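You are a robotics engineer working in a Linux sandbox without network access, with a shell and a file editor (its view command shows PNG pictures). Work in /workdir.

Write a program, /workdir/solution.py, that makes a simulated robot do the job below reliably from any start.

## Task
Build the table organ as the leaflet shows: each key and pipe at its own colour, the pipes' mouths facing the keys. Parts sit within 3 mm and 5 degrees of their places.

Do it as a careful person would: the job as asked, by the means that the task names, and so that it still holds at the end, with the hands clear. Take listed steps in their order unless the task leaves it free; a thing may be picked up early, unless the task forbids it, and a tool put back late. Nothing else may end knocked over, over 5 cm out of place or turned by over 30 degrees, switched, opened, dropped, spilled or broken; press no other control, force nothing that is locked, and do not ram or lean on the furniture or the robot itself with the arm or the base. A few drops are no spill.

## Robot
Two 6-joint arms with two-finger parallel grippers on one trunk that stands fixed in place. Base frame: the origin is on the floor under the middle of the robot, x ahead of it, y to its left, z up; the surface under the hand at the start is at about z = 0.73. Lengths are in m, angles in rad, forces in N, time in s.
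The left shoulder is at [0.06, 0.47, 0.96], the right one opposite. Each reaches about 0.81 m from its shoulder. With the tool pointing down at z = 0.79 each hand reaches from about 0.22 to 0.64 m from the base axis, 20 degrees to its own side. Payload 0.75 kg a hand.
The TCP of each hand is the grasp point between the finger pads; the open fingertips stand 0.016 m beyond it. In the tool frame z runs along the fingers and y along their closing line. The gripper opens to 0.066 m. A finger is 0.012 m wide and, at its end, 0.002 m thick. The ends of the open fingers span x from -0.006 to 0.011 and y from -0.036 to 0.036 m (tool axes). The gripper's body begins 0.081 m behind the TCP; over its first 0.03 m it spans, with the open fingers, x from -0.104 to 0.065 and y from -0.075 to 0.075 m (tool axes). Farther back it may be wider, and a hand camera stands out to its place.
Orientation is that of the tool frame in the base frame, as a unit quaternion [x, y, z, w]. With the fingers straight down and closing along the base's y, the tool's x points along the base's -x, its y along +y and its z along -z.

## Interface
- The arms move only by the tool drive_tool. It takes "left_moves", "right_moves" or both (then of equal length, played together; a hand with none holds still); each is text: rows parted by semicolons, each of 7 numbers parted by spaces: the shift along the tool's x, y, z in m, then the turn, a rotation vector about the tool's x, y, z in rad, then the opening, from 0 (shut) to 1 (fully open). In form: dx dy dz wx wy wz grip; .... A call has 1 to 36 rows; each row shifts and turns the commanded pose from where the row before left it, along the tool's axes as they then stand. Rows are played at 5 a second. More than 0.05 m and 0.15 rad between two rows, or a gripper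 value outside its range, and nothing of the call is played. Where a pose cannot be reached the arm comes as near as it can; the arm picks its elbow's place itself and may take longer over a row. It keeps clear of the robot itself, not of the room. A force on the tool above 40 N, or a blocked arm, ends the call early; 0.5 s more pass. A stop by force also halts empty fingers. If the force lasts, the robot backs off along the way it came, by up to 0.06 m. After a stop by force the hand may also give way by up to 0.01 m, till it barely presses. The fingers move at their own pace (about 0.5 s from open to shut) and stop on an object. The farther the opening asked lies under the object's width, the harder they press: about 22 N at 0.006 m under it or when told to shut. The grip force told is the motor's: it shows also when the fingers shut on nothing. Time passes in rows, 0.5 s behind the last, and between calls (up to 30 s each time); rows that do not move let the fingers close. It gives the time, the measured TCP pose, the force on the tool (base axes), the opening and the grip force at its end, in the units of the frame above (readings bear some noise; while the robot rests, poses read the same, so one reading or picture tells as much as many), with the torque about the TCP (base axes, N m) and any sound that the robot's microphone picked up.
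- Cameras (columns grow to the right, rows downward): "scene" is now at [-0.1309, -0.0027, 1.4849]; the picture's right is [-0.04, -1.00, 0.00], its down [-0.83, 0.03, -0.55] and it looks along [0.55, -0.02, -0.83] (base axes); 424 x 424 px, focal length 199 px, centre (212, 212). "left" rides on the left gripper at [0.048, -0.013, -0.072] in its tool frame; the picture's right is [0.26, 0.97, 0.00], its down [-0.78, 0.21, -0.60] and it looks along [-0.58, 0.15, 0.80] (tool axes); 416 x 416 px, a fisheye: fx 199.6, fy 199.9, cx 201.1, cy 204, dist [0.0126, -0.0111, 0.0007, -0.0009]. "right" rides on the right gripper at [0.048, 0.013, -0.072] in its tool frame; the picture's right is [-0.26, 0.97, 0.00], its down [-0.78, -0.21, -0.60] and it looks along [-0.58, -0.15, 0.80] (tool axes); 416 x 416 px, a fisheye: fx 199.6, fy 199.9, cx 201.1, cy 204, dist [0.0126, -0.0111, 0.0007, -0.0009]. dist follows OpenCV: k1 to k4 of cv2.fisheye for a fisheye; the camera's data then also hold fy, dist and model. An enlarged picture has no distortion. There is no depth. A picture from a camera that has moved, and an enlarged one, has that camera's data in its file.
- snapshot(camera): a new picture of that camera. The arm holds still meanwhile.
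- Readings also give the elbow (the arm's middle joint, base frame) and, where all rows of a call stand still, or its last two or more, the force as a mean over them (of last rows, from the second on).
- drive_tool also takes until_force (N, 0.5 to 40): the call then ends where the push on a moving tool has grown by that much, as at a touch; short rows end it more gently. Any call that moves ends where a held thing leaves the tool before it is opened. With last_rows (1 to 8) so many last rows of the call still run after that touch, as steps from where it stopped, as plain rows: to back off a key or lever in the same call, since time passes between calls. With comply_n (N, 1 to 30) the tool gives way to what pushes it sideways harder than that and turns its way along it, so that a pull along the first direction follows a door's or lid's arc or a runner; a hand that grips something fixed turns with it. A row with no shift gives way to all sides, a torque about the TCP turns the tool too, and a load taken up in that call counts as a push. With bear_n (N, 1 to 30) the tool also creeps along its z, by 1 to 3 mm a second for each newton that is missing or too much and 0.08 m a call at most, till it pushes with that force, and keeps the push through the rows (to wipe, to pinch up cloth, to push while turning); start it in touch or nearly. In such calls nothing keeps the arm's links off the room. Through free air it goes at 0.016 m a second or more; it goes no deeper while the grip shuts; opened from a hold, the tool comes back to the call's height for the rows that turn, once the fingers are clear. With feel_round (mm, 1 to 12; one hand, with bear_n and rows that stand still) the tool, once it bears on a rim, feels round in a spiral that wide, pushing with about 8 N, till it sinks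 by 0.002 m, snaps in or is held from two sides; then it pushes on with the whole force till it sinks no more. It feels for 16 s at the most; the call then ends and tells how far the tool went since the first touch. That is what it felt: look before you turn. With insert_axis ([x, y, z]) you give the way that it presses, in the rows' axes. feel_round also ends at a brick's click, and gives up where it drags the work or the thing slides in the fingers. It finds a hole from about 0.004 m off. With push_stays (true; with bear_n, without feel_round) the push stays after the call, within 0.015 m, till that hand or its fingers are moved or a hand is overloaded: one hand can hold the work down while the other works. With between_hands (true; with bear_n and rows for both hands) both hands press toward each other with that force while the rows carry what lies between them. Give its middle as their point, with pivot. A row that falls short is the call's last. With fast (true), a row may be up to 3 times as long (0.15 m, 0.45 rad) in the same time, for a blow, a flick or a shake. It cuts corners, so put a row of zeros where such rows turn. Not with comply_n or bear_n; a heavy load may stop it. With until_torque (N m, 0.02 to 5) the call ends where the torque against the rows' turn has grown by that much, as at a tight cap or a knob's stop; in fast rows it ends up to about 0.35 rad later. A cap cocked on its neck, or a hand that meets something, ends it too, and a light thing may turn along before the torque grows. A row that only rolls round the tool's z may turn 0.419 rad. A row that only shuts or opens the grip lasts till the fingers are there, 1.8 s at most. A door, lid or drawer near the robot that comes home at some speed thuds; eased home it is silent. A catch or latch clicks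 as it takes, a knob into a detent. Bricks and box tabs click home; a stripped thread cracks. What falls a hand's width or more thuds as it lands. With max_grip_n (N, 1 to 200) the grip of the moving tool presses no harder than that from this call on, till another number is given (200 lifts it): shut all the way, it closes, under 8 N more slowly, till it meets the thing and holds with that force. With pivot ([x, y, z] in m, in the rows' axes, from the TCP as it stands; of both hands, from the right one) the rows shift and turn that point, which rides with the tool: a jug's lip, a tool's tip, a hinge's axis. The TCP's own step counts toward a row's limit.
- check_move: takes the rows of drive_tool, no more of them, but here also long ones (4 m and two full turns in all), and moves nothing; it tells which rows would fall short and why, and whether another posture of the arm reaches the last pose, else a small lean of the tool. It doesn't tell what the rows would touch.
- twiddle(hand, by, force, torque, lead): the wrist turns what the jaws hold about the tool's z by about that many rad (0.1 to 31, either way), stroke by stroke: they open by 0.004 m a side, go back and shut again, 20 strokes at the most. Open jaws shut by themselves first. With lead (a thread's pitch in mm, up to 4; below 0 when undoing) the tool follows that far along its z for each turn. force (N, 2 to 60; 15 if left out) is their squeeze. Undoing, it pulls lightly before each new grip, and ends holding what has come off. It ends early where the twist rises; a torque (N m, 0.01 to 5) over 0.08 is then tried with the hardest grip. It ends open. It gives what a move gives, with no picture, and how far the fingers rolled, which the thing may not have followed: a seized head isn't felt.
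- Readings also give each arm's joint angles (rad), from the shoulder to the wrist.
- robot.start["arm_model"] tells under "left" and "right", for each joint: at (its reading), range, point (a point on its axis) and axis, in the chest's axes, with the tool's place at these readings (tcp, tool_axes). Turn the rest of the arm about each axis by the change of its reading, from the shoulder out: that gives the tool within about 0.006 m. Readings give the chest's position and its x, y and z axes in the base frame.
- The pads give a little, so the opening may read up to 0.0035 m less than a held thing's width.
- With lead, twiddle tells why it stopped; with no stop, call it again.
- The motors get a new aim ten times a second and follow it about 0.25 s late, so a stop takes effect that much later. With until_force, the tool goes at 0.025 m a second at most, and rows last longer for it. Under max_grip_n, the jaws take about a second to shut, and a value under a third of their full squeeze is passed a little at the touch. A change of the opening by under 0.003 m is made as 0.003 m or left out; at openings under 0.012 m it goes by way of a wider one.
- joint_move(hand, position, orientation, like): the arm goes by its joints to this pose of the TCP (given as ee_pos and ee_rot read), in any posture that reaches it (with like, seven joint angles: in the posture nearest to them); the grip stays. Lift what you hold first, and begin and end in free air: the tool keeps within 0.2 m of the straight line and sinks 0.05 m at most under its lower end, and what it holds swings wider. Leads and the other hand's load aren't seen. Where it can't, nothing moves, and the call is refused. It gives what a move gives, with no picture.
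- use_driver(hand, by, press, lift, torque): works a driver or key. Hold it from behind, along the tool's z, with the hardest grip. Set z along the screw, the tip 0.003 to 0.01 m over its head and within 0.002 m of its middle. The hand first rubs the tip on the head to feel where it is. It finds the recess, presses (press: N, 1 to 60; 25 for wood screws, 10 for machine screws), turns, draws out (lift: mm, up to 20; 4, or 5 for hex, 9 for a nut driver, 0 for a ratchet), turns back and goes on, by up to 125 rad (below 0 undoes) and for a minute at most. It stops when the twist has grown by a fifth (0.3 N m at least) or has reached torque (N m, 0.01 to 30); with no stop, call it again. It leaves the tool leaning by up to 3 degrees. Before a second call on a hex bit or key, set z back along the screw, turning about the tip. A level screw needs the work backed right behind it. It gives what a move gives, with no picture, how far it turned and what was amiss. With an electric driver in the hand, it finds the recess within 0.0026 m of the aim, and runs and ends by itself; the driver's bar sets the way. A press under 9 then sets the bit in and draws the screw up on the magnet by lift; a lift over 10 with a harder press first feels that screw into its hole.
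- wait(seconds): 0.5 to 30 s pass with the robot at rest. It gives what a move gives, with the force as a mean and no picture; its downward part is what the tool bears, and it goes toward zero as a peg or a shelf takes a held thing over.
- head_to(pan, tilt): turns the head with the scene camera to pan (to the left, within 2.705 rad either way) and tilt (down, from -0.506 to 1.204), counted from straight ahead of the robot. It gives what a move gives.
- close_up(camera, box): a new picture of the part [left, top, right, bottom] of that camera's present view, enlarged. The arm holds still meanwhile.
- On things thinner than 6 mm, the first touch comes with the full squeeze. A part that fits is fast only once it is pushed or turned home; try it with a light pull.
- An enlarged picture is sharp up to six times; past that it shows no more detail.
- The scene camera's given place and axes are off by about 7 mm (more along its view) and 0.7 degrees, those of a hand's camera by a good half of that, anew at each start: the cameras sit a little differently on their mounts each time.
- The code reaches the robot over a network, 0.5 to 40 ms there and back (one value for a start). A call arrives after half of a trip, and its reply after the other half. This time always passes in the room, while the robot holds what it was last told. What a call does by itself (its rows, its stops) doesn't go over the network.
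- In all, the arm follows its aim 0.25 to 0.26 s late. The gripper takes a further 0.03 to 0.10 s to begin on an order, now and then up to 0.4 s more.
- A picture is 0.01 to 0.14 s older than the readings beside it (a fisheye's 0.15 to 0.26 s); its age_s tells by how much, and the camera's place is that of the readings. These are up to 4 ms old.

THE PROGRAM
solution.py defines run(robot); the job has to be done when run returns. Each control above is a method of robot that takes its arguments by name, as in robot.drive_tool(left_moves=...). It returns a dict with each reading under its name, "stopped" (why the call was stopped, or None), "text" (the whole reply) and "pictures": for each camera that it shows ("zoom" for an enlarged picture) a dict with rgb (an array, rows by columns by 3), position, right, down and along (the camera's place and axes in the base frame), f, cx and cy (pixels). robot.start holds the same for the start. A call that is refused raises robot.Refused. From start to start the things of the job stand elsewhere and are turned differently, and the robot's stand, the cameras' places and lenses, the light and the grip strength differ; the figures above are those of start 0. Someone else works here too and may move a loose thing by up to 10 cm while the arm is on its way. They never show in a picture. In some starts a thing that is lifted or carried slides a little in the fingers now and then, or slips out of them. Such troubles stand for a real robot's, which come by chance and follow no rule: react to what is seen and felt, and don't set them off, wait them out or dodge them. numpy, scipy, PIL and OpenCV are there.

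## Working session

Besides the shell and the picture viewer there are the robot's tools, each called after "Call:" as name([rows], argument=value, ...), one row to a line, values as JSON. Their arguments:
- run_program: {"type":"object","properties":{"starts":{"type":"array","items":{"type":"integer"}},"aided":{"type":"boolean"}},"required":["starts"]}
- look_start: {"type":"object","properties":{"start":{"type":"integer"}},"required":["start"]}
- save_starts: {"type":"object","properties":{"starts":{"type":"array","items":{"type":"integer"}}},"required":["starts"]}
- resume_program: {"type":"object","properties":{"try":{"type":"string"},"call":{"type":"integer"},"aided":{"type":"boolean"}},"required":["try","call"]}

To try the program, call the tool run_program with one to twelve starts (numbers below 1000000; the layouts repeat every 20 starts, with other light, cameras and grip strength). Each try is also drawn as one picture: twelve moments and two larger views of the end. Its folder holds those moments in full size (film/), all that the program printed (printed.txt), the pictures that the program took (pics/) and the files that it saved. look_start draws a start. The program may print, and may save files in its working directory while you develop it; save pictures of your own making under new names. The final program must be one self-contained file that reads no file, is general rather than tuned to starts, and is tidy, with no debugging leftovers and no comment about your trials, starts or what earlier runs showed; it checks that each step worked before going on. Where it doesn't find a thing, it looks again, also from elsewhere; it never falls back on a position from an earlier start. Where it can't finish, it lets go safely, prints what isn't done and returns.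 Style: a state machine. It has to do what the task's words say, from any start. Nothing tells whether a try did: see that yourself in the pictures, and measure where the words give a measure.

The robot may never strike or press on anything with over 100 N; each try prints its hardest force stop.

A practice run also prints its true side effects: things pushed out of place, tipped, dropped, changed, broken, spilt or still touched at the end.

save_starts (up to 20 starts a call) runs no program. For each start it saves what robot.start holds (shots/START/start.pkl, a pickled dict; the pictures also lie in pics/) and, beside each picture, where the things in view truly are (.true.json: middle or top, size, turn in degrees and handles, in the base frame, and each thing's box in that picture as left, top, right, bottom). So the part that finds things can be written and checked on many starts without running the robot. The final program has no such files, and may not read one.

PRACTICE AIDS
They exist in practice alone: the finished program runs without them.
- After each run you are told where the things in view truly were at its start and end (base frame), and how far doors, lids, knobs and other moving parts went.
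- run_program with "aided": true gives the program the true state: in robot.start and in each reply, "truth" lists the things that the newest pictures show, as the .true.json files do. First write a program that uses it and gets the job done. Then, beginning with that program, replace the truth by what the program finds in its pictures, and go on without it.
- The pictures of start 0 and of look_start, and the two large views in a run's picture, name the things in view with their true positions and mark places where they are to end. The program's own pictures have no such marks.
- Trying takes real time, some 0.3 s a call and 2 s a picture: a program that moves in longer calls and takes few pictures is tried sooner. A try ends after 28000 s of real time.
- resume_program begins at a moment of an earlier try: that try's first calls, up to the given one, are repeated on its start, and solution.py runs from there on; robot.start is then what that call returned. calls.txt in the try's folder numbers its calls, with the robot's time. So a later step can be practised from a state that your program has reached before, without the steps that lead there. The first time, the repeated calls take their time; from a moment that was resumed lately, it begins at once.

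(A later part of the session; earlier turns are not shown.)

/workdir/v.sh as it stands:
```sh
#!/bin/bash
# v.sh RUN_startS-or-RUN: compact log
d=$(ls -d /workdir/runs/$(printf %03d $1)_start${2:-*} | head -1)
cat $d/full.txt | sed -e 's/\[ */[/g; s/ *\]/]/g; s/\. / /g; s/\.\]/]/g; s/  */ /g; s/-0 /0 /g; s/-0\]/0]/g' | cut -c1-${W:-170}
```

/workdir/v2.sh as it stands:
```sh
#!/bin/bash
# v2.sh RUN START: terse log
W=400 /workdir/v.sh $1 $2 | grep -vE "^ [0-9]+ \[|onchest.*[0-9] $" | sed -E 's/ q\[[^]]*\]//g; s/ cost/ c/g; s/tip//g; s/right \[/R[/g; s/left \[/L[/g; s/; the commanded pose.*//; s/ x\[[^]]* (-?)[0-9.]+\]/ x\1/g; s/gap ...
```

Call:
run_program(starts=[232,1015,1110,1068,1055,1000,1082,1114,1037,1129,1034,1024])

```text
start 232: the program ran to its end; ended at 1475 s after 1485 calls; force stops 0; side effects: none; picture: runs/044_start232/film.png
truly, at the start (base frame, m): organ wind chest middle [0.526, -0.037, 0.769], turned -89.0 degrees; black key rail middle [0.318, 0.0, 0.748], turned -86.0 degrees; pipe rack board middle [0.38, 0.002, 0.75], turned -90.0 degrees; red organ key middle [0.542, -0.348, 0.738], turned -92.0 degrees; orange organ key middle [0.344, -0.412, 0.738], turned -69.0 degrees; yellow organ key middle [0.582, -0.556, 0.738], turned 53.0 degrees; green organ key middle [0.429, -0.282, 0.738], turned -50.0 degrees; teal organ key middle [0.463, -0.578, 0.738], turned 148.0 degrees; blue organ key middle [0.485, -0.47, 0.738], turned 147.0 degrees; purple organ key middle [0.357, -0.357, 0.738], turned -92.0 degrees; pink organ key middle [0.551, -0.278, 0.738], turned -96.0 degrees; red lipped organ pipe middle [0.603, 0.309, 0.841], turned -66.0 degrees; orange lipped organ pipe middle [0.571, 0.421, 0.833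], turned -88.0 degrees; yellow lipped organ pipe middle [0.62, 0.254, 0.825], turned -69.0 degrees; green lipped organ pipe middle [0.587, 0.365, 0.821], turned -54.0 degrees; teal lipped organ pipe middle [0.518, 0.345, 0.815], turned -80.0 degrees
truly, at the end (base frame, m): organ wind chest middle [0.526, -0.036, 0.769], turned -89.0 degrees; black key rail middle [0.518, -0.036, 0.805], turned -89.0 degrees; pipe rack board middle [0.583, -0.036, 0.806], turned -89.0 degrees; red organ key middle [0.484, 0.09, 0.804], turned -91.0 degrees; orange organ key middle [0.484, 0.054, 0.804], turned -89.0 degrees; yellow organ key middle [0.486, 0.017, 0.804], turned -89.0 degrees; green organ key middle [0.487, -0.019, 0.804], turned -89.0 degrees; teal organ key middle [0.488, -0.054, 0.804], turned -89.0 degrees; blue organ key middle [0.488, -0.091, 0.804], turned -89.0 degrees; purple organ key middle [0.489, -0.128, 0.804], turned -89.0 degrees; pink organ key middle [0.489, -0.162, 0.804], turned -90.0 degrees; red lipped organ pipe middle [0.579, 0.09, 0.891], turned -89.0 degrees; orange lipped organ pipe middle [0.58, 0.054, 0.883], turned -89.0 degrees; yellow lipped organ pipe middle [0.58, 0.019, 0.875], turned -90.0 degrees; green lipped organ pipe middle [0.581, -0.018, 0.872], turned -89.0 degrees; teal lipped organ pipe middle [0.581, -0.054, 0.865], turned -89.0 degrees
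Setback: the red key can't be taken to its place as it is held.
Setback: the green pipe doesn't sit right.
Setback: the red pipe doesn't sit right.
The organ is built.

start 1015: the program ran to its end; ended at 1372 s after 1476 calls; force stops 0; side effects: none; picture: runs/044_start1015/film.png
truly, at the start (base frame, m): organ wind chest middle [0.469, 0.015, 0.769], turned -90.0 degrees; black key rail middle [0.273, 0.045, 0.748], turned -89.0 degrees; pipe rack board middle [0.346, -0.025, 0.75], turned -91.0 degrees; red organ key middle [0.504, -0.297, 0.738], turned -93.0 degrees; orange organ key middle [0.342, -0.362, 0.738], turned -64.0 degrees; yellow organ key middle [0.573, -0.452, 0.738], turned -130.0 degrees; green organ key middle [0.309, -0.233, 0.738], turned -75.0 degrees; teal organ key middle [0.436, -0.507, 0.738], turned -51.0 degrees; blue organ key middle [0.596, -0.283, 0.738], turned -177.0 degrees; purple organ key middle [0.378, -0.297, 0.738], turned -83.0 degrees; pink organ key middle [0.502, -0.222, 0.738], turned -113.0 degrees; red lipped organ pipe middle [0.597, 0.343, 0.841], turned -68.0 degrees; orange lipped organ pipe middle [0.569, 0.456, 0.833], turned -90.0 degrees; yellow lipped organ pipe middle [0.612, 0.287, 0.825], turned -71.0 degrees; green lipped organ pipe middle [0.584, 0.399, 0.821], turned -56.0 degrees; teal lipped organ pipe middle [0.513, 0.382, 0.815], turned -82.0 degrees
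truly, at the end (base frame, m): organ wind chest middle [0.469, 0.015, 0.769], turned -90.0 degrees; black key rail middle [0.461, 0.015, 0.805], turned 89.0 degrees; pipe rack board middle [0.525, 0.015, 0.806], turned 89.0 degrees; red organ key middle [0.43, 0.142, 0.804], turned -91.0 degrees; orange organ key middle [0.43, 0.106, 0.804], turned -91.0 degrees; yellow organ key middle [0.428, 0.069, 0.804], turned -91.0 degrees; green organ key middle [0.428, 0.033, 0.804], turned -91.0 degrees; teal organ key middle [0.428, -0.002, 0.804], turned -90.0 degrees; blue organ key middle [0.428, -0.038, 0.804], turned -90.0 degrees; purple organ key middle [0.428, -0.074, 0.804], turned -91.0 degrees; pink organ key middle [0.429, -0.11, 0.804], turned -90.0 degrees; red lipped organ pipe middle [0.524, 0.141, 0.891], turned -90.0 degrees; orange lipped organ pipe middle [0.524, 0.105, 0.883], turned -90.0 degrees; yellow lipped organ pipe middle [0.524, 0.069, 0.875], turned -90.0 degrees; green lipped organ pipe middle [0.524, 0.033, 0.872], turned -91.0 degrees; teal lipped organ pipe middle [0.524, -0.003, 0.865], turned -91.0 degrees
Setback: the red key can't be taken to its place as it is held.
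Setback: the teal key isn't where it was.
Setback: the teal key doesn't go in.
The organ is built.

start 1110: the program ran to its end; ended at 1221 s after 1226 calls; force stops 0; side effects: none; picture: runs/044_start1110/film.png
truly, at the start (base frame, m): organ wind chest middle [0.543, -0.15, 0.769], turned -93.0 degrees; black key rail middle [0.317, -0.207, 0.748], turned -90.0 degrees; pipe rack board middle [0.397, -0.115, 0.75], turned -87.0 degrees; red organ key middle [0.666, -0.389, 0.738], turned -109.0 degrees; orange organ key middle [0.324, -0.467, 0.738], turned 18.0 degrees; yellow organ key middle [0.557, -0.582, 0.738], turned -85.0 degrees; green organ key middle [0.401, -0.377, 0.738], turned -95.0 degrees; teal organ key middle [0.458, -0.509, 0.738], turned 50.0 degrees; blue organ key middle [0.633, -0.505, 0.738], turned -45.0 degrees; purple organ key middle [0.416, -0.434, 0.738], turned -77.0 degrees; pink organ key middle [0.554, -0.425, 0.738], turned -90.0 degrees; red lipped organ pipe middle [0.566, 0.153, 0.841], turned -111.0 degrees; orange lipped organ pipe middle [0.623, 0.254, 0.833], turned -133.0 degrees; yellow lipped organ pipe middle [0.537, 0.102, 0.825], turned -114.0 degrees; green lipped organ pipe middle [0.594, 0.203, 0.821], turned -99.0 degrees; teal lipped organ pipe middle [0.532, 0.239, 0.815], turned -125.0 degrees
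truly, at the end (base frame, m): organ wind chest middle [0.543, -0.15, 0.769], turned -93.0 degrees; black key rail middle [0.536, -0.15, 0.805], turned 87.0 degrees; pipe rack board middle [0.599, -0.154, 0.806], turned -93.0 degrees; red organ key middle [0.51, -0.024, 0.804], turned -93.0 degrees; orange organ key middle [0.508, -0.059, 0.804], turned -93.0 degrees; yellow organ key middle [0.506, -0.095, 0.804], turned -93.0 degrees; green organ key middle [0.504, -0.13, 0.804], turned -93.0 degrees; teal organ key middle [0.503, -0.166, 0.804], turned -92.0 degrees; blue organ key middle [0.501, -0.202, 0.804], turned -92.0 degrees; purple organ key middle [0.499, -0.238, 0.804], turned -93.0 degrees; pink organ key middle [0.497, -0.275, 0.804], turned -93.0 degrees; red lipped organ pipe middle [0.604, -0.027, 0.891], turned -93.0 degrees; orange lipped organ pipe middle [0.602, -0.063, 0.883], turned -93.0 degrees; yellow lipped organ pipe middle [0.6, -0.099, 0.875], turned -93.0 degrees; green lipped organ pipe middle [0.598, -0.136, 0.872], turned -92.0 degrees; teal lipped organ pipe middle [0.597, -0.172, 0.865], turned -93.0 degrees
Setback: the green pipe doesn't sit right.
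The organ is built.

start 1068: the program ran to its end; ended at 1208 s after 1250 calls; force stops 0; side effects: none; picture: runs/044_start1068/film.png
truly, at the start (base frame, m): organ wind chest middle [0.44, -0.062, 0.769], turned -93.0 degrees; black key rail middle [0.222, 0.103, 0.748], turned -87.0 degrees; pipe rack board middle [0.287, -0.056, 0.75], turned -87.0 degrees; red organ key middle [0.494, -0.342, 0.738], turned -107.0 degrees; orange organ key middle [0.299, -0.406, 0.738], turned 112.0 degrees; yellow organ key middle [0.5, -0.5, 0.738], turned 36.0 degrees; green organ key middle [0.254, -0.293, 0.738], turned -75.0 degrees; teal organ key middle [0.296, -0.477, 0.738], turned -61.0 degrees; blue organ key middle [0.457, -0.403, 0.738], turned -79.0 degrees; purple organ key middle [0.36, -0.341, 0.738], turned -73.0 degrees; pink organ key middle [0.517, -0.281, 0.738], turned 75.0 degrees; red lipped organ pipe middle [0.439, 0.271, 0.841], turned -80.0 degrees; orange lipped organ pipe middle [0.436, 0.388, 0.833], turned -102.0 degrees; yellow lipped organ pipe middle [0.441, 0.213, 0.825], turned -83.0 degrees; green lipped organ pipe middle [0.437, 0.329, 0.821], turned -68.0 degrees; teal lipped organ pipe middle [0.365, 0.327, 0.815], turned -94.0 degrees
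truly, at the end (base frame, m): organ wind chest middle [0.441, -0.063, 0.769], turned -93.0 degrees; black key rail middle [0.433, -0.063, 0.805], turned 87.0 degrees; pipe rack board middle [0.497, -0.065, 0.806], turned 87.0 degrees; red organ key middle [0.407, 0.065, 0.804], turned -93.0 degrees; orange organ key middle [0.406, 0.03, 0.804], turned -93.0 degrees; yellow organ key middle [0.405, -0.006, 0.804], turned -93.0 degrees; green organ key middle [0.402, -0.042, 0.804], turned -93.0 degrees; teal organ key middle [0.4, -0.078, 0.804], turned -94.0 degrees; blue organ key middle [0.399, -0.115, 0.804], turned -93.0 degrees; purple organ key middle [0.397, -0.15, 0.804], turned -93.0 degrees; pink organ key middle [0.395, -0.187, 0.804], turned -93.0 degrees; red lipped organ pipe middle [0.502, 0.06, 0.891], turned -93.0 degrees; orange lipped organ pipe middle [0.5, 0.025, 0.883], turned -93.0 degrees; yellow lipped organ pipe middle [0.499, -0.012, 0.875], turned -93.0 degrees; green lipped organ pipe middle [0.496, -0.048, 0.872], turned -93.0 degrees; teal lipped organ pipe middle [0.495, -0.083, 0.865], turned -93.0 degrees
Setback: the red key doesn't go in.
The organ is built.

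start 1055: the program ran to its end; ended at 1382 s after 1442 calls; force stops 0; side effects: none; picture: runs/044_start1055/film.png
truly, at the start (base frame, m): organ wind chest middle [0.469, 0.015, 0.769], turned -90.0 degrees; black key rail middle [0.273, 0.045, 0.748], turned -89.0 degrees; pipe rack board middle [0.346, -0.025, 0.75], turned -91.0 degrees; red organ key middle [0.504, -0.297, 0.738], turned -93.0 degrees; orange organ key middle [0.342, -0.362, 0.738], turned -64.0 degrees; yellow organ key middle [0.573, -0.452, 0.738], turned -130.0 degrees; green organ key middle [0.309, -0.233, 0.738], turned -75.0 degrees; teal organ key middle [0.436, -0.507, 0.738], turned -51.0 degrees; blue organ key middle [0.596, -0.283, 0.738], turned -177.0 degrees; purple organ key middle [0.378, -0.297, 0.738], turned -83.0 degrees; pink organ key middle [0.502, -0.222, 0.738], turned -113.0 degrees; red lipped organ pipe middle [0.598, 0.343, 0.841], turned -68.0 degrees; orange lipped organ pipe middle [0.569, 0.456, 0.833], turned -90.0 degrees; yellow lipped organ pipe middle [0.612, 0.287, 0.825], turned -71.0 degrees; green lipped organ pipe middle [0.584, 0.399, 0.821], turned -56.0 degrees; teal lipped organ pipe middle [0.514, 0.382, 0.815], turned -82.0 degrees
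truly, at the end (base frame, m): organ wind chest middle [0.469, 0.015, 0.769], turned -90.0 degrees; black key rail middle [0.461, 0.014, 0.805], turned 90.0 degrees; pipe rack board middle [0.525, 0.014, 0.806], turned -90.0 degrees; red organ key middle [0.431, 0.141, 0.804], turned -90.0 degrees; orange organ key middle [0.431, 0.105, 0.804], turned -91.0 degrees; yellow organ key middle [0.429, 0.068, 0.804], turned -90.0 degrees; green organ key middle [0.428, 0.033, 0.804], turned -91.0 degrees; teal organ key middle [0.43, -0.004, 0.804], turned -91.0 degrees; blue organ key middle [0.429, -0.039, 0.804], turned -91.0 degrees; purple organ key middle [0.428, -0.074, 0.804], turned -91.0 degrees; pink organ key middle [0.429, -0.111, 0.804], turned -91.0 degrees; red lipped organ pipe middle [0.525, 0.14, 0.891], turned -90.0 degrees; orange lipped organ pipe middle [0.524, 0.104, 0.883], turned -91.0 degrees; yellow lipped organ pipe middle [0.524, 0.068, 0.875], turned -90.0 degrees; green lipped organ pipe middle [0.524, 0.032, 0.872], turned -90.0 degrees; teal lipped organ pipe middle [0.523, -0.004, 0.865], turned -91.0 degrees
Setback: the red key can't be taken to its place as it is held.
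Setback: the red pipe doesn't sit right.
The organ is built.

start 1000: the program ran to its end; ended at 1311 s after 1301 calls; force stops 0; side effects: none; picture: runs/044_start1000/film.png
truly, at the start (base frame, m): organ wind chest middle [0.497, -0.026, 0.769], turned 87.0 degrees; black key rail middle [0.271, 0.009, 0.748], turned -91.0 degrees; pipe rack board middle [0.358, -0.001, 0.75], turned -95.0 degrees; red organ key middle [0.597, -0.285, 0.738], turned -168.0 degrees; orange organ key middle [0.373, -0.339, 0.738], turned -80.0 degrees; yellow organ key middle [0.498, -0.514, 0.738], turned -172.0 degrees; green organ key middle [0.317, -0.236, 0.738], turned -97.0 degrees; teal organ key middle [0.336, -0.468, 0.738], turned -174.0 degrees; blue organ key middle [0.466, -0.332, 0.738], turned 154.0 degrees; purple organ key middle [0.333, -0.287, 0.738], turned -88.0 degrees; pink organ key middle [0.488, -0.251, 0.738], turned -85.0 degrees; red lipped organ pipe middle [0.448, 0.271, 0.841], turned -81.0 degrees; orange lipped organ pipe middle [0.445, 0.388, 0.833], turned -103.0 degrees; yellow lipped organ pipe middle [0.449, 0.213, 0.825], turned -84.0 degrees; green lipped organ pipe middle [0.447, 0.329, 0.821], turned -69.0 degrees; teal lipped organ pipe middle [0.374, 0.328, 0.815], turned -95.0 degrees
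truly, at the end (base frame, m): organ wind chest middle [0.497, -0.026, 0.769], turned 87.0 degrees; black key rail middle [0.506, -0.026, 0.805], turned -93.0 degrees; pipe rack board middle [0.442, -0.024, 0.806], turned -93.0 degrees; red organ key middle [0.532, -0.153, 0.804], turned 88.0 degrees; orange organ key middle [0.534, -0.119, 0.804], turned 87.0 degrees; yellow organ key middle [0.534, -0.082, 0.804], turned 87.0 degrees; green organ key middle [0.536, -0.045, 0.804], turned 88.0 degrees; teal organ key middle [0.538, -0.009, 0.804], turned 87.0 degrees; blue organ key middle [0.539, 0.025, 0.804], turned 87.0 degrees; purple organ key middle [0.541, 0.062, 0.804], turned 87.0 degrees; pink organ key middle [0.543, 0.099, 0.804], turned 88.0 degrees; red lipped organ pipe middle [0.437, -0.149, 0.891], turned 87.0 degrees; orange lipped organ pipe middle [0.439, -0.113, 0.883], turned 88.0 degrees; yellow lipped organ pipe middle [0.441, -0.078, 0.875], turned 88.0 degrees; green lipped organ pipe middle [0.442, -0.042, 0.872], turned 87.0 degrees; teal lipped organ pipe middle [0.444, -0.005, 0.865], turned 88.0 degrees
Setback: the right arm was stopped: stopped in row 7 (right hand): the held thing left the tool; the commanded pose is now the measured one.
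Setback: the green key isn't where it was.
Setback: the right arm was stopped: stopped in row 6 (right hand): the held thing left the tool; the commanded pose is now the measured one.
Setback: the pink key can't be taken to its place as it is held.
The organ is built.

start 1082: the program ran to its end; ended at 1384 s after 1403 calls; force stops 0; side effects: none; picture: runs/044_start1082/film.png
truly, at the start (base frame, m): organ wind chest middle [0.482, 0.022, 0.769], turned -92.0 degrees; black key rail middle [0.259, 0.022, 0.748], turned -91.0 degrees; pipe rack board middle [0.342, 0.027, 0.75], turned -85.0 degrees; red organ key middle [0.532, -0.27, 0.738], turned -80.0 degrees; orange organ key middle [0.461, -0.406, 0.738], turned -96.0 degrees; yellow organ key middle [0.515, -0.485, 0.738], turned -178.0 degrees; green organ key middle [0.362, -0.231, 0.738], turned -106.0 degrees; teal organ key middle [0.278, -0.462, 0.738], turned 36.0 degrees; blue organ key middle [0.506, -0.341, 0.738], turned -114.0 degrees; purple organ key middle [0.378, -0.33, 0.738], turned -81.0 degrees; pink organ key middle [0.477, -0.203, 0.738], turned -100.0 degrees; red lipped organ pipe middle [0.549, 0.339, 0.841], turned -65.0 degrees; orange lipped organ pipe middle [0.515, 0.451, 0.833], turned -87.0 degrees; yellow lipped organ pipe middle [0.567, 0.284, 0.825], turned -68.0 degrees; green lipped organ pipe middle [0.532, 0.395, 0.821], turned -53.0 degrees; teal lipped organ pipe middle [0.463, 0.374, 0.815], turned -79.0 degrees
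truly, at the end (base frame, m): organ wind chest middle [0.483, 0.021, 0.769], turned -92.0 degrees; black key rail middle [0.476, 0.021, 0.805], turned -92.0 degrees; pipe rack board middle [0.54, 0.019, 0.806], turned -92.0 degrees; red organ key middle [0.449, 0.149, 0.804], turned -92.0 degrees; orange organ key middle [0.446, 0.113, 0.804], turned -92.0 degrees; yellow organ key middle [0.445, 0.078, 0.804], turned -92.0 degrees; green organ key middle [0.444, 0.04, 0.804], turned -92.0 degrees; teal organ key middle [0.443, 0.004, 0.804], turned -92.0 degrees; blue organ key middle [0.441, -0.031, 0.804], turned -92.0 degrees; purple organ key middle [0.44, -0.067, 0.804], turned -93.0 degrees; pink organ key middle [0.44, -0.103, 0.804], turned -92.0 degrees; red lipped organ pipe middle [0.543, 0.145, 0.891], turned -92.0 degrees; orange lipped organ pipe middle [0.542, 0.109, 0.883], turned -93.0 degrees; yellow lipped organ pipe middle [0.541, 0.074, 0.875], turned -92.0 degrees; green lipped organ pipe middle [0.539, 0.037, 0.872], turned -93.0 degrees; teal lipped organ pipe middle [0.537, 0.001, 0.865], turned -93.0 degrees
Setback: the red key can't be taken to its place as it is held.
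Setback: the orange key can't be taken to its place as it is held.
Setback: the red pipe doesn't sit right.
The organ is built.

start 1114: the program ran to its end; ended at 1379 s after 1371 calls; force stops 0; side effects: none; picture: runs/044_start1114/film.png
truly, at the start (base frame, m): organ wind chest middle [0.551, 0.0, 0.769], turned 156.0 degrees; black key rail middle [0.24, 0.034, 0.748], turned -92.0 degrees; pipe rack board middle [0.299, -0.08, 0.75], turned -92.0 degrees; red organ key middle [0.464, -0.342, 0.738], turned -96.0 degrees; orange organ key middle [0.25, -0.441, 0.738], turned 176.0 degrees; yellow organ key middle [0.457, -0.453, 0.738], turned 95.0 degrees; green organ key middle [0.275, -0.28, 0.738], turned -84.0 degrees; teal organ key middle [0.441, -0.534, 0.738], turned 73.0 degrees; blue organ key middle [0.432, -0.397, 0.738], turned -89.0 degrees; purple organ key middle [0.246, -0.326, 0.738], turned -91.0 degrees; pink organ key middle [0.375, -0.218, 0.738], turned -30.0 degrees; red lipped organ pipe middle [0.402, 0.3, 0.841], turned -70.0 degrees; orange lipped organ pipe middle [0.377, 0.414, 0.833], turned -92.0 degrees; yellow lipped organ pipe middle [0.414, 0.244, 0.825], turned -73.0 degrees; green lipped organ pipe middle [0.39, 0.357, 0.821], turned -58.0 degrees; teal lipped organ pipe middle [0.319, 0.343, 0.815], turned -84.0 degrees
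truly, at the end (base frame, m): organ wind chest middle [0.494, 0.012, 0.769], turned 158.0 degrees; black key rail middle [0.497, 0.02, 0.805], turned 158.0 degrees; pipe rack board middle [0.472, -0.039, 0.806], turned 157.0 degrees; red organ key middle [0.626, 0.001, 0.804], turned 157.0 degrees; orange organ key middle [0.593, 0.015, 0.804], turned 158.0 degrees; yellow organ key middle [0.559, 0.029, 0.804], turned 157.0 degrees; green organ key middle [0.526, 0.042, 0.804], turned 157.0 degrees; teal organ key middle [0.492, 0.056, 0.804], turned 158.0 degrees; blue organ key middle [0.459, 0.07, 0.804], turned 158.0 degrees; purple organ key middle [0.427, 0.084, 0.804], turned 157.0 degrees; pink organ key middle [0.393, 0.097, 0.804], turned 158.0 degrees; red lipped organ pipe middle [0.589, -0.086, 0.891], turned 157.0 degrees; orange lipped organ pipe middle [0.556, -0.073, 0.883], turned 158.0 degrees; yellow lipped organ pipe middle [0.523, -0.058, 0.875], turned 157.0 degrees; green lipped organ pipe middle [0.49, -0.044, 0.872], turned 158.0 degrees; teal lipped organ pipe middle [0.457, -0.031, 0.865], turned 158.0 degrees
Setback: the red key can't be taken to its place as it is held.
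The organ is built.

start 1037: the program ran to its end; ended at 1259 s after 1321 calls; force stops 0; side effects: none; picture: runs/044_start1037/film.png
truly, at the start (base frame, m): organ wind chest middle [0.441, -0.096, 0.769], turned -88.0 degrees; black key rail middle [0.24, -0.09, 0.748], turned -89.0 degrees; pipe rack board middle [0.299, -0.12, 0.75], turned -89.0 degrees; red organ key middle [0.477, -0.391, 0.738], turned -80.0 degrees; orange organ key middle [0.345, -0.51, 0.738], turned -96.0 degrees; yellow organ key middle [0.476, -0.53, 0.738], turned -108.0 degrees; green organ key middle [0.288, -0.335, 0.738], turned -96.0 degrees; teal organ key middle [0.23, -0.453, 0.738], turned -17.0 degrees; blue organ key middle [0.465, -0.459, 0.738], turned -65.0 degrees; purple organ key middle [0.354, -0.413, 0.738], turned -112.0 degrees; pink organ key middle [0.466, -0.325, 0.738], turned -106.0 degrees; red lipped organ pipe middle [0.36, 0.249, 0.841], turned -64.0 degrees; orange lipped organ pipe middle [0.324, 0.36, 0.833], turned -86.0 degrees; yellow lipped organ pipe middle [0.377, 0.193, 0.825], turned -67.0 degrees; green lipped organ pipe middle [0.342, 0.304, 0.821], turned -52.0 degrees; teal lipped organ pipe middle [0.273, 0.283, 0.815], turned -78.0 degrees
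truly, at the end (base frame, m): organ wind chest middle [0.441, -0.097, 0.769], turned -88.0 degrees; black key rail middle [0.433, -0.097, 0.805], turned -88.0 degrees; pipe rack board middle [0.496, -0.095, 0.806], turned -88.0 degrees; red organ key middle [0.395, 0.027, 0.804], turned -88.0 degrees; orange organ key middle [0.396, -0.009, 0.804], turned -87.0 degrees; yellow organ key middle [0.398, -0.044, 0.804], turned -88.0 degrees; green organ key middle [0.4, -0.08, 0.804], turned -88.0 degrees; teal organ key middle [0.402, -0.115, 0.804], turned -87.0 degrees; blue organ key middle [0.403, -0.153, 0.804], turned -88.0 degrees; purple organ key middle [0.404, -0.188, 0.804], turned -88.0 degrees; pink organ key middle [0.406, -0.225, 0.804], turned -88.0 degrees; red lipped organ pipe middle [0.489, 0.032, 0.891], turned -88.0 degrees; orange lipped organ pipe middle [0.491, -0.005, 0.883], turned -87.0 degrees; yellow lipped organ pipe middle [0.492, -0.04, 0.875], turned -87.0 degrees; green lipped organ pipe middle [0.494, -0.076, 0.872], turned -87.0 degrees; teal lipped organ pipe middle [0.496, -0.113, 0.865], turned -88.0 degrees
Setback: the orange pipe doesn't sit right.
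The organ is built.

start 1129: the program ran to its end; ended at 1966 s after 1749 calls; force stops 0; side effects: none; picture: runs/044_start1129/film.png
truly, at the start (base frame, m): organ wind chest middle [0.617, -0.064, 0.769], turned 8.0 degrees; black key rail middle [0.315, -0.192, 0.748], turned -95.0 degrees; pipe rack board middle [0.398, -0.116, 0.75], turned -91.0 degrees; red organ key middle [0.632, -0.419, 0.738], turned -69.0 degrees; orange organ key middle [0.369, -0.506, 0.738], turned 97.0 degrees; yellow organ key middle [0.612, -0.662, 0.738], turned 167.0 degrees; green organ key middle [0.354, -0.396, 0.738], turned -73.0 degrees; teal organ key middle [0.376, -0.577, 0.738], turned 57.0 degrees; blue organ key middle [0.516, -0.585, 0.738], turned -36.0 degrees; purple organ key middle [0.43, -0.452, 0.738], turned -93.0 degrees; pink organ key middle [0.607, -0.278, 0.738], turned 90.0 degrees; red lipped organ pipe middle [0.545, 0.199, 0.841], turned -73.0 degrees; orange lipped organ pipe middle [0.527, 0.315, 0.833], turned -95.0 degrees; yellow lipped organ pipe middle [0.553, 0.142, 0.825], turned -76.0 degrees; green lipped organ pipe middle [0.536, 0.256, 0.821], turned -61.0 degrees; teal lipped organ pipe middle [0.465, 0.246, 0.815], turned -87.0 degrees
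truly, at the end (base frame, m): organ wind chest middle [0.436, -0.033, 0.769], turned 1.0 degrees; black key rail middle [0.512, -0.362, 0.748], turned -69.0 degrees; pipe rack board middle [0.435, 0.023, 0.806], turned -179.0 degrees; red organ key middle [0.311, -0.075, 0.804], turned 1.0 degrees; orange organ key middle [0.347, -0.074, 0.804], turned 1.0 degrees; yellow organ key middle [0.382, -0.075, 0.804], turned 1.0 degrees; green organ key middle [0.419, -0.073, 0.804], turned 1.0 degrees; teal organ key middle [0.454, -0.073, 0.804], turned 1.0 degrees; blue organ key middle [0.491, -0.072, 0.804], turned 2.0 degrees; purple organ key middle [0.527, -0.071, 0.804], turned 1.0 degrees; pink organ key middle [0.562, -0.071, 0.804], turned 1.0 degrees; red lipped organ pipe middle [0.309, 0.019, 0.891], turned 1.0 degrees; orange lipped organ pipe middle [0.344, 0.02, 0.883], turned 1.0 degrees; yellow lipped organ pipe middle [0.379, 0.019, 0.875], turned 1.0 degrees; green lipped organ pipe middle [0.417, 0.021, 0.872], turned 1.0 degrees; teal lipped organ pipe middle [0.452, 0.022, 0.865], turned 1.0 degrees
Setback: the right arm can't reach there.
Setback: the teal key can't be taken to its place as it is held.
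Setback: the teal key is held the wrong way round.
Setback: the teal key can't be taken to its place as it is held.
Setback: there is no free spot for the teal key.
Setback: the pink key can't be taken to its place as it is held.
Setback: no hand can reach the place of the key rail.
Setback: no hand can reach the place of the key rail.
Setback: no hand can reach the place of the key rail.
Setback: no hand can reach the place of the key rail.
Setback: no hand can reach the place of the key rail.
Setback: no hand can reach the place of the key rail.
Not in place: key rail.

start 1034: the program ran to its end; ended at 1451 s after 1427 calls; force stops 0; side effects: none; picture: runs/044_start1034/film.png
truly, at the start (base frame, m): organ wind chest middle [0.551, 0.0, 0.769], turned 156.0 degrees; black key rail middle [0.24, 0.034, 0.748], turned -92.0 degrees; pipe rack board middle [0.299, -0.08, 0.75], turned -92.0 degrees; red organ key middle [0.464, -0.342, 0.738], turned -96.0 degrees; orange organ key middle [0.25, -0.441, 0.738], turned 176.0 degrees; yellow organ key middle [0.457, -0.453, 0.738], turned 95.0 degrees; green organ key middle [0.275, -0.28, 0.738], turned -84.0 degrees; teal organ key middle [0.441, -0.534, 0.738], turned 73.0 degrees; blue organ key middle [0.432, -0.397, 0.738], turned -89.0 degrees; purple organ key middle [0.246, -0.326, 0.738], turned -91.0 degrees; pink organ key middle [0.375, -0.218, 0.738], turned -30.0 degrees; red lipped organ pipe middle [0.402, 0.3, 0.841], turned -70.0 degrees; orange lipped organ pipe middle [0.377, 0.414, 0.833], turned -92.0 degrees; yellow lipped organ pipe middle [0.414, 0.244, 0.825], turned -73.0 degrees; green lipped organ pipe middle [0.39, 0.357, 0.821], turned -58.0 degrees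; teal lipped organ pipe middle [0.319, 0.343, 0.815], turned -84.0 degrees
truly, at the end (base frame, m): organ wind chest middle [0.496, 0.012, 0.769], turned 158.0 degrees; black key rail middle [0.499, 0.02, 0.805], turned 158.0 degrees; pipe rack board middle [0.474, -0.04, 0.806], turned 157.0 degrees; red organ key middle [0.628, 0.001, 0.804], turned 158.0 degrees; orange organ key middle [0.595, 0.015, 0.804], turned 157.0 degrees; yellow organ key middle [0.561, 0.028, 0.804], turned 158.0 degrees; green organ key middle [0.528, 0.042, 0.804], turned 157.0 degrees; teal organ key middle [0.495, 0.056, 0.804], turned 157.0 degrees; blue organ key middle [0.462, 0.068, 0.804], turned 157.0 degrees; purple organ key middle [0.429, 0.083, 0.804], turned 157.0 degrees; pink organ key middle [0.395, 0.097, 0.804], turned 158.0 degrees; red lipped organ pipe middle [0.592, -0.087, 0.891], turned 157.0 degrees; orange lipped organ pipe middle [0.558, -0.073, 0.883], turned 157.0 degrees; yellow lipped organ pipe middle [0.525, -0.059, 0.875], turned 157.0 degrees; green lipped organ pipe middle [0.491, -0.045, 0.872], turned 157.0 degrees; teal lipped organ pipe middle [0.458, -0.031, 0.865], turned 157.0 degrees
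Setback: the red key can't be taken to its place as it is held.
Setback: the orange pipe doesn't sit right.
The organ is built.

start 1024: the program ran to its end; ended at 1386 s after 1405 calls; force stops 0; side effects: none; picture: runs/044_start1024/film.png
truly, at the start (base frame, m): organ wind chest middle [0.491, -0.014, 0.769], turned -87.0 degrees; black key rail middle [0.263, -0.049, 0.748], turned -88.0 degrees; pipe rack board middle [0.326, 0.024, 0.75], turned -92.0 degrees; red organ key middle [0.601, -0.303, 0.738], turned -62.0 degrees; orange organ key middle [0.354, -0.395, 0.738], turned -96.0 degrees; yellow organ key middle [0.562, -0.482, 0.738], turned -30.0 degrees; green organ key middle [0.363, -0.254, 0.738], turned -96.0 degrees; teal organ key middle [0.441, -0.523, 0.738], turned 109.0 degrees; blue organ key middle [0.517, -0.33, 0.738], turned -12.0 degrees; purple organ key middle [0.361, -0.312, 0.738], turned -82.0 degrees; pink organ key middle [0.483, -0.229, 0.738], turned 76.0 degrees; red lipped organ pipe middle [0.586, 0.307, 0.841], turned -89.0 degrees; orange lipped organ pipe middle [0.6, 0.423, 0.833], turned -111.0 degrees; yellow lipped organ pipe middle [0.58, 0.25, 0.825], turned -92.0 degrees; green lipped organ pipe middle [0.593, 0.365, 0.821], turned -77.0 degrees; teal lipped organ pipe middle [0.522, 0.374, 0.815], turned -103.0 degrees
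truly, at the end (base frame, m): organ wind chest middle [0.491, -0.014, 0.769], turned -87.0 degrees; black key rail middle [0.484, -0.014, 0.805], turned -87.0 degrees; pipe rack board middle [0.547, -0.011, 0.806], turned -87.0 degrees; red organ key middle [0.447, 0.111, 0.804], turned -87.0 degrees; orange organ key middle [0.448, 0.074, 0.804], turned -87.0 degrees; yellow organ key middle [0.449, 0.038, 0.804], turned -87.0 degrees; green organ key middle [0.451, 0.002, 0.804], turned -88.0 degrees; teal organ key middle [0.453, -0.034, 0.804], turned -87.0 degrees; blue organ key middle [0.454, -0.069, 0.804], turned -87.0 degrees; purple organ key middle [0.455, -0.106, 0.804], turned -88.0 degrees; pink organ key middle [0.458, -0.142, 0.804], turned -87.0 degrees; red lipped organ pipe middle [0.539, 0.115, 0.891], turned -87.0 degrees; orange lipped organ pipe middle [0.542, 0.079, 0.883], turned -87.0 degrees; yellow lipped organ pipe middle [0.543, 0.043, 0.875], turned -87.0 degrees; green lipped organ pipe middle [0.545, 0.007, 0.872], turned -87.0 degrees; teal lipped organ pipe middle [0.546, -0.029, 0.865], turned -87.0 degrees
Setback: the red key isn't where it was.
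Setback: the red key can't be taken to its place as it is held.
The organ is built.
```

```bash
cd /workdir && ./v2.sh 44 1129 | head -90 | cut -c1-125
```

```text
 nofit 12 red key 0.49 31
 nofit 12 teal key 0.43 32
 nofit 12 green pipe 0.45 47
 nofit 12 teal key 0.43 32
 nofit 12 green pipe 0.47 47
survey [12] missing [] chest [620.4 -50.12] 8.5
calibrated [74] [array([-6., -7., 10., 18., -19., -10]), array([2., 4., -10., -17., 19., 46])] [array([0.3, -5.1, 15.1, -1.4,
 nofit 80 teal key 0.44 33
 nofit 80 teal key 0.44 33
 nofit 80 pink pipe 0.49 36
survey [80] missing [] chest [617.85 -66.2] 8.2
pull [80] R[-170 56 -6] z[0 0.3 -1] x g7 c0.20 [-200.8 56.39]
aside [80] key rail R[0 0 23] z[0 0 -1] x g16 c0.00
 closed [100] w31.3
 set down [112] [511.72 -365.61 822.91]
survey [120] missing [] chest [617.87 -66.21] 8.2
pull [120] R[-170 56 -6] z[0 0.3 -1] x g7 c0.20 [-200.8 56.39]
aside [120] pipe rack R[0 0 28] z[0 0 -1] x g16 c0.00
 closed [136] w30.9
 set down [150] [400.99 -383.55 823.82]
survey [158] missing [] chest [617.88 -66.19] 8.2
pull [158] R[-170 56 -6] z[0 0.3 -1] x g7 c0.20 [-200.8 56.39]
 closed [173] w10.5
survey [185] missing [] chest [436.93 -34.63] 0.9
[188 296s] red key: R[0 10 7] z[0 0.4 -0.9] x- g16 c0.11
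 closed [202] w19.0
 next [205] R[0 10 6] z[0 0.4 -0.9] x- g9 c0.32
[230 333s] orange key: R[0 10 6] z[0 0.2 -1] x g16 c0.06
 closed [243] w19.0
 next [246] R[0 10 6] z[0 0.2 -1] x g9 c0.38
[272 368s] yellow key: R[0 10 6] z[0 0.2 -1] x- g16 c0.41
 closed [286] w19.0
 next [289] R[0 9 6] z[0 0.2 -1] x- g9 c0.45
[317 406s] green key: R[0 -32 5] z[0 0 -1] x g16 c0.31
 closed [332] w19.0
 next [335] R[0 -31 5] z[0 0 -1] x g9 c0.35
 nofit 355 green key 0.40 25
 SLID 371 37mm 0.00/0 -> 0.80/8
 SLID 371 38mm 0.00/0 -> 0.82/9
 SLID 371 37mm 0.00/0 -> 0.80/8
 SLID 371 38mm 0.00/0 -> 0.82/9
 SLID 371 59mm 0.00/0 -> 0.45/10
 SLID 371 59mm 0.00/0 -> 0.42/10
 SLID 371 37mm 0.00/0 -> 0.56/5
 SLID 371 43mm 0.00/0 -> 0.50/8
 SLID 371 58mm 0.00/0 -> 0.29/9
 SLID 371 30mm 0.00/0 -> 0.89/8
 SLID 371 36mm 0.00/0 -> 0.82/9
 found 371 pipe rack [422 -40 794] [174 0 0] 0.99 [0]
survey [371] missing [] chest [436.9 -34.58] 0.9
[374 451s] teal key: R[0 -32 7] z[0 0.4 -0.9] x g16 c0.16
 closed [389] w19.0
 next [392] R[0 -32 6] z[0 0.4 -0.9] x g9 c0.52
Setback: the right arm can't reach there.
 next [414] 
Setback: the teal key can't be taken to its place as it is held.
 set down [424] [362.74 -228.92 787.6]
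survey [432] missing [] chest [436.9 -34.6] 0.9
[435 526s] teal key: R[0 -32 5] z[0 0 -1] x g16 c0.10
 closed [452] w19.0
 next [455] R[0 -33 3] z[0 0 -1] x g9 c0.61
 nofit 466 teal key 0.35 49
Setback: the teal key is held the wrong way round.
 next [472] 
Setback: the teal key can't be taken to its place as it is held.
Setback: there is no free spot for the teal key.
survey [486] missing [] chest [436.9 -34.6] 0.9
[489 588s] teal key: R[0 -14 6] z[0 0.2 -1] x- g16 c0.05
 closed [508] w19.4
 next [511] R[0 -14 5] z[0 0.1 -1] x- g9 c0.91
[539 635s] blue key: R[0 10 6] z[0 0.2 -1] x g16 c0.06
 closed [552] w19.0
 next [555] R[0 10 5] z[0 0.2 -1] x g9 c0.31
[597 680s] purple key: R[0 -14 6] z[0 0.2 -1] x- g16 c0.92
 closed [610] w19.0
 next [613] R[0 -14 5] z[0 0.2 -1] x- g9 c0.73
[640 714s] pink key: R[0 10 6] z[0 -0.2 -1] x- g16 c0.06
 closed [654] w19.0
 next [657] 
Setback: the pink key can't be taken to its place as it is held.
 set down [664] [580.82 -256.47 805.51]
survey [672] missing [] chest [436.91 -34.61] 0.9
[675 748s] pink key: R[0 10 7] z[0 0.6 -0.8] x- g16 c0.61
 closed [693] w19.0
 next [696] R[0 8 6] z[0 0.6 -0.8] x- g5 c1.26
Setback: no hand can reach the place of the key rail.
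survey [736] missing [] chest [436.87 -34.61] 0.9
Setback: no hand can reach the place of the key rail.
survey [742] missing [] chest [436.88 -34.62] 0.9
Setback: no hand can reach the place of the key rail.
```

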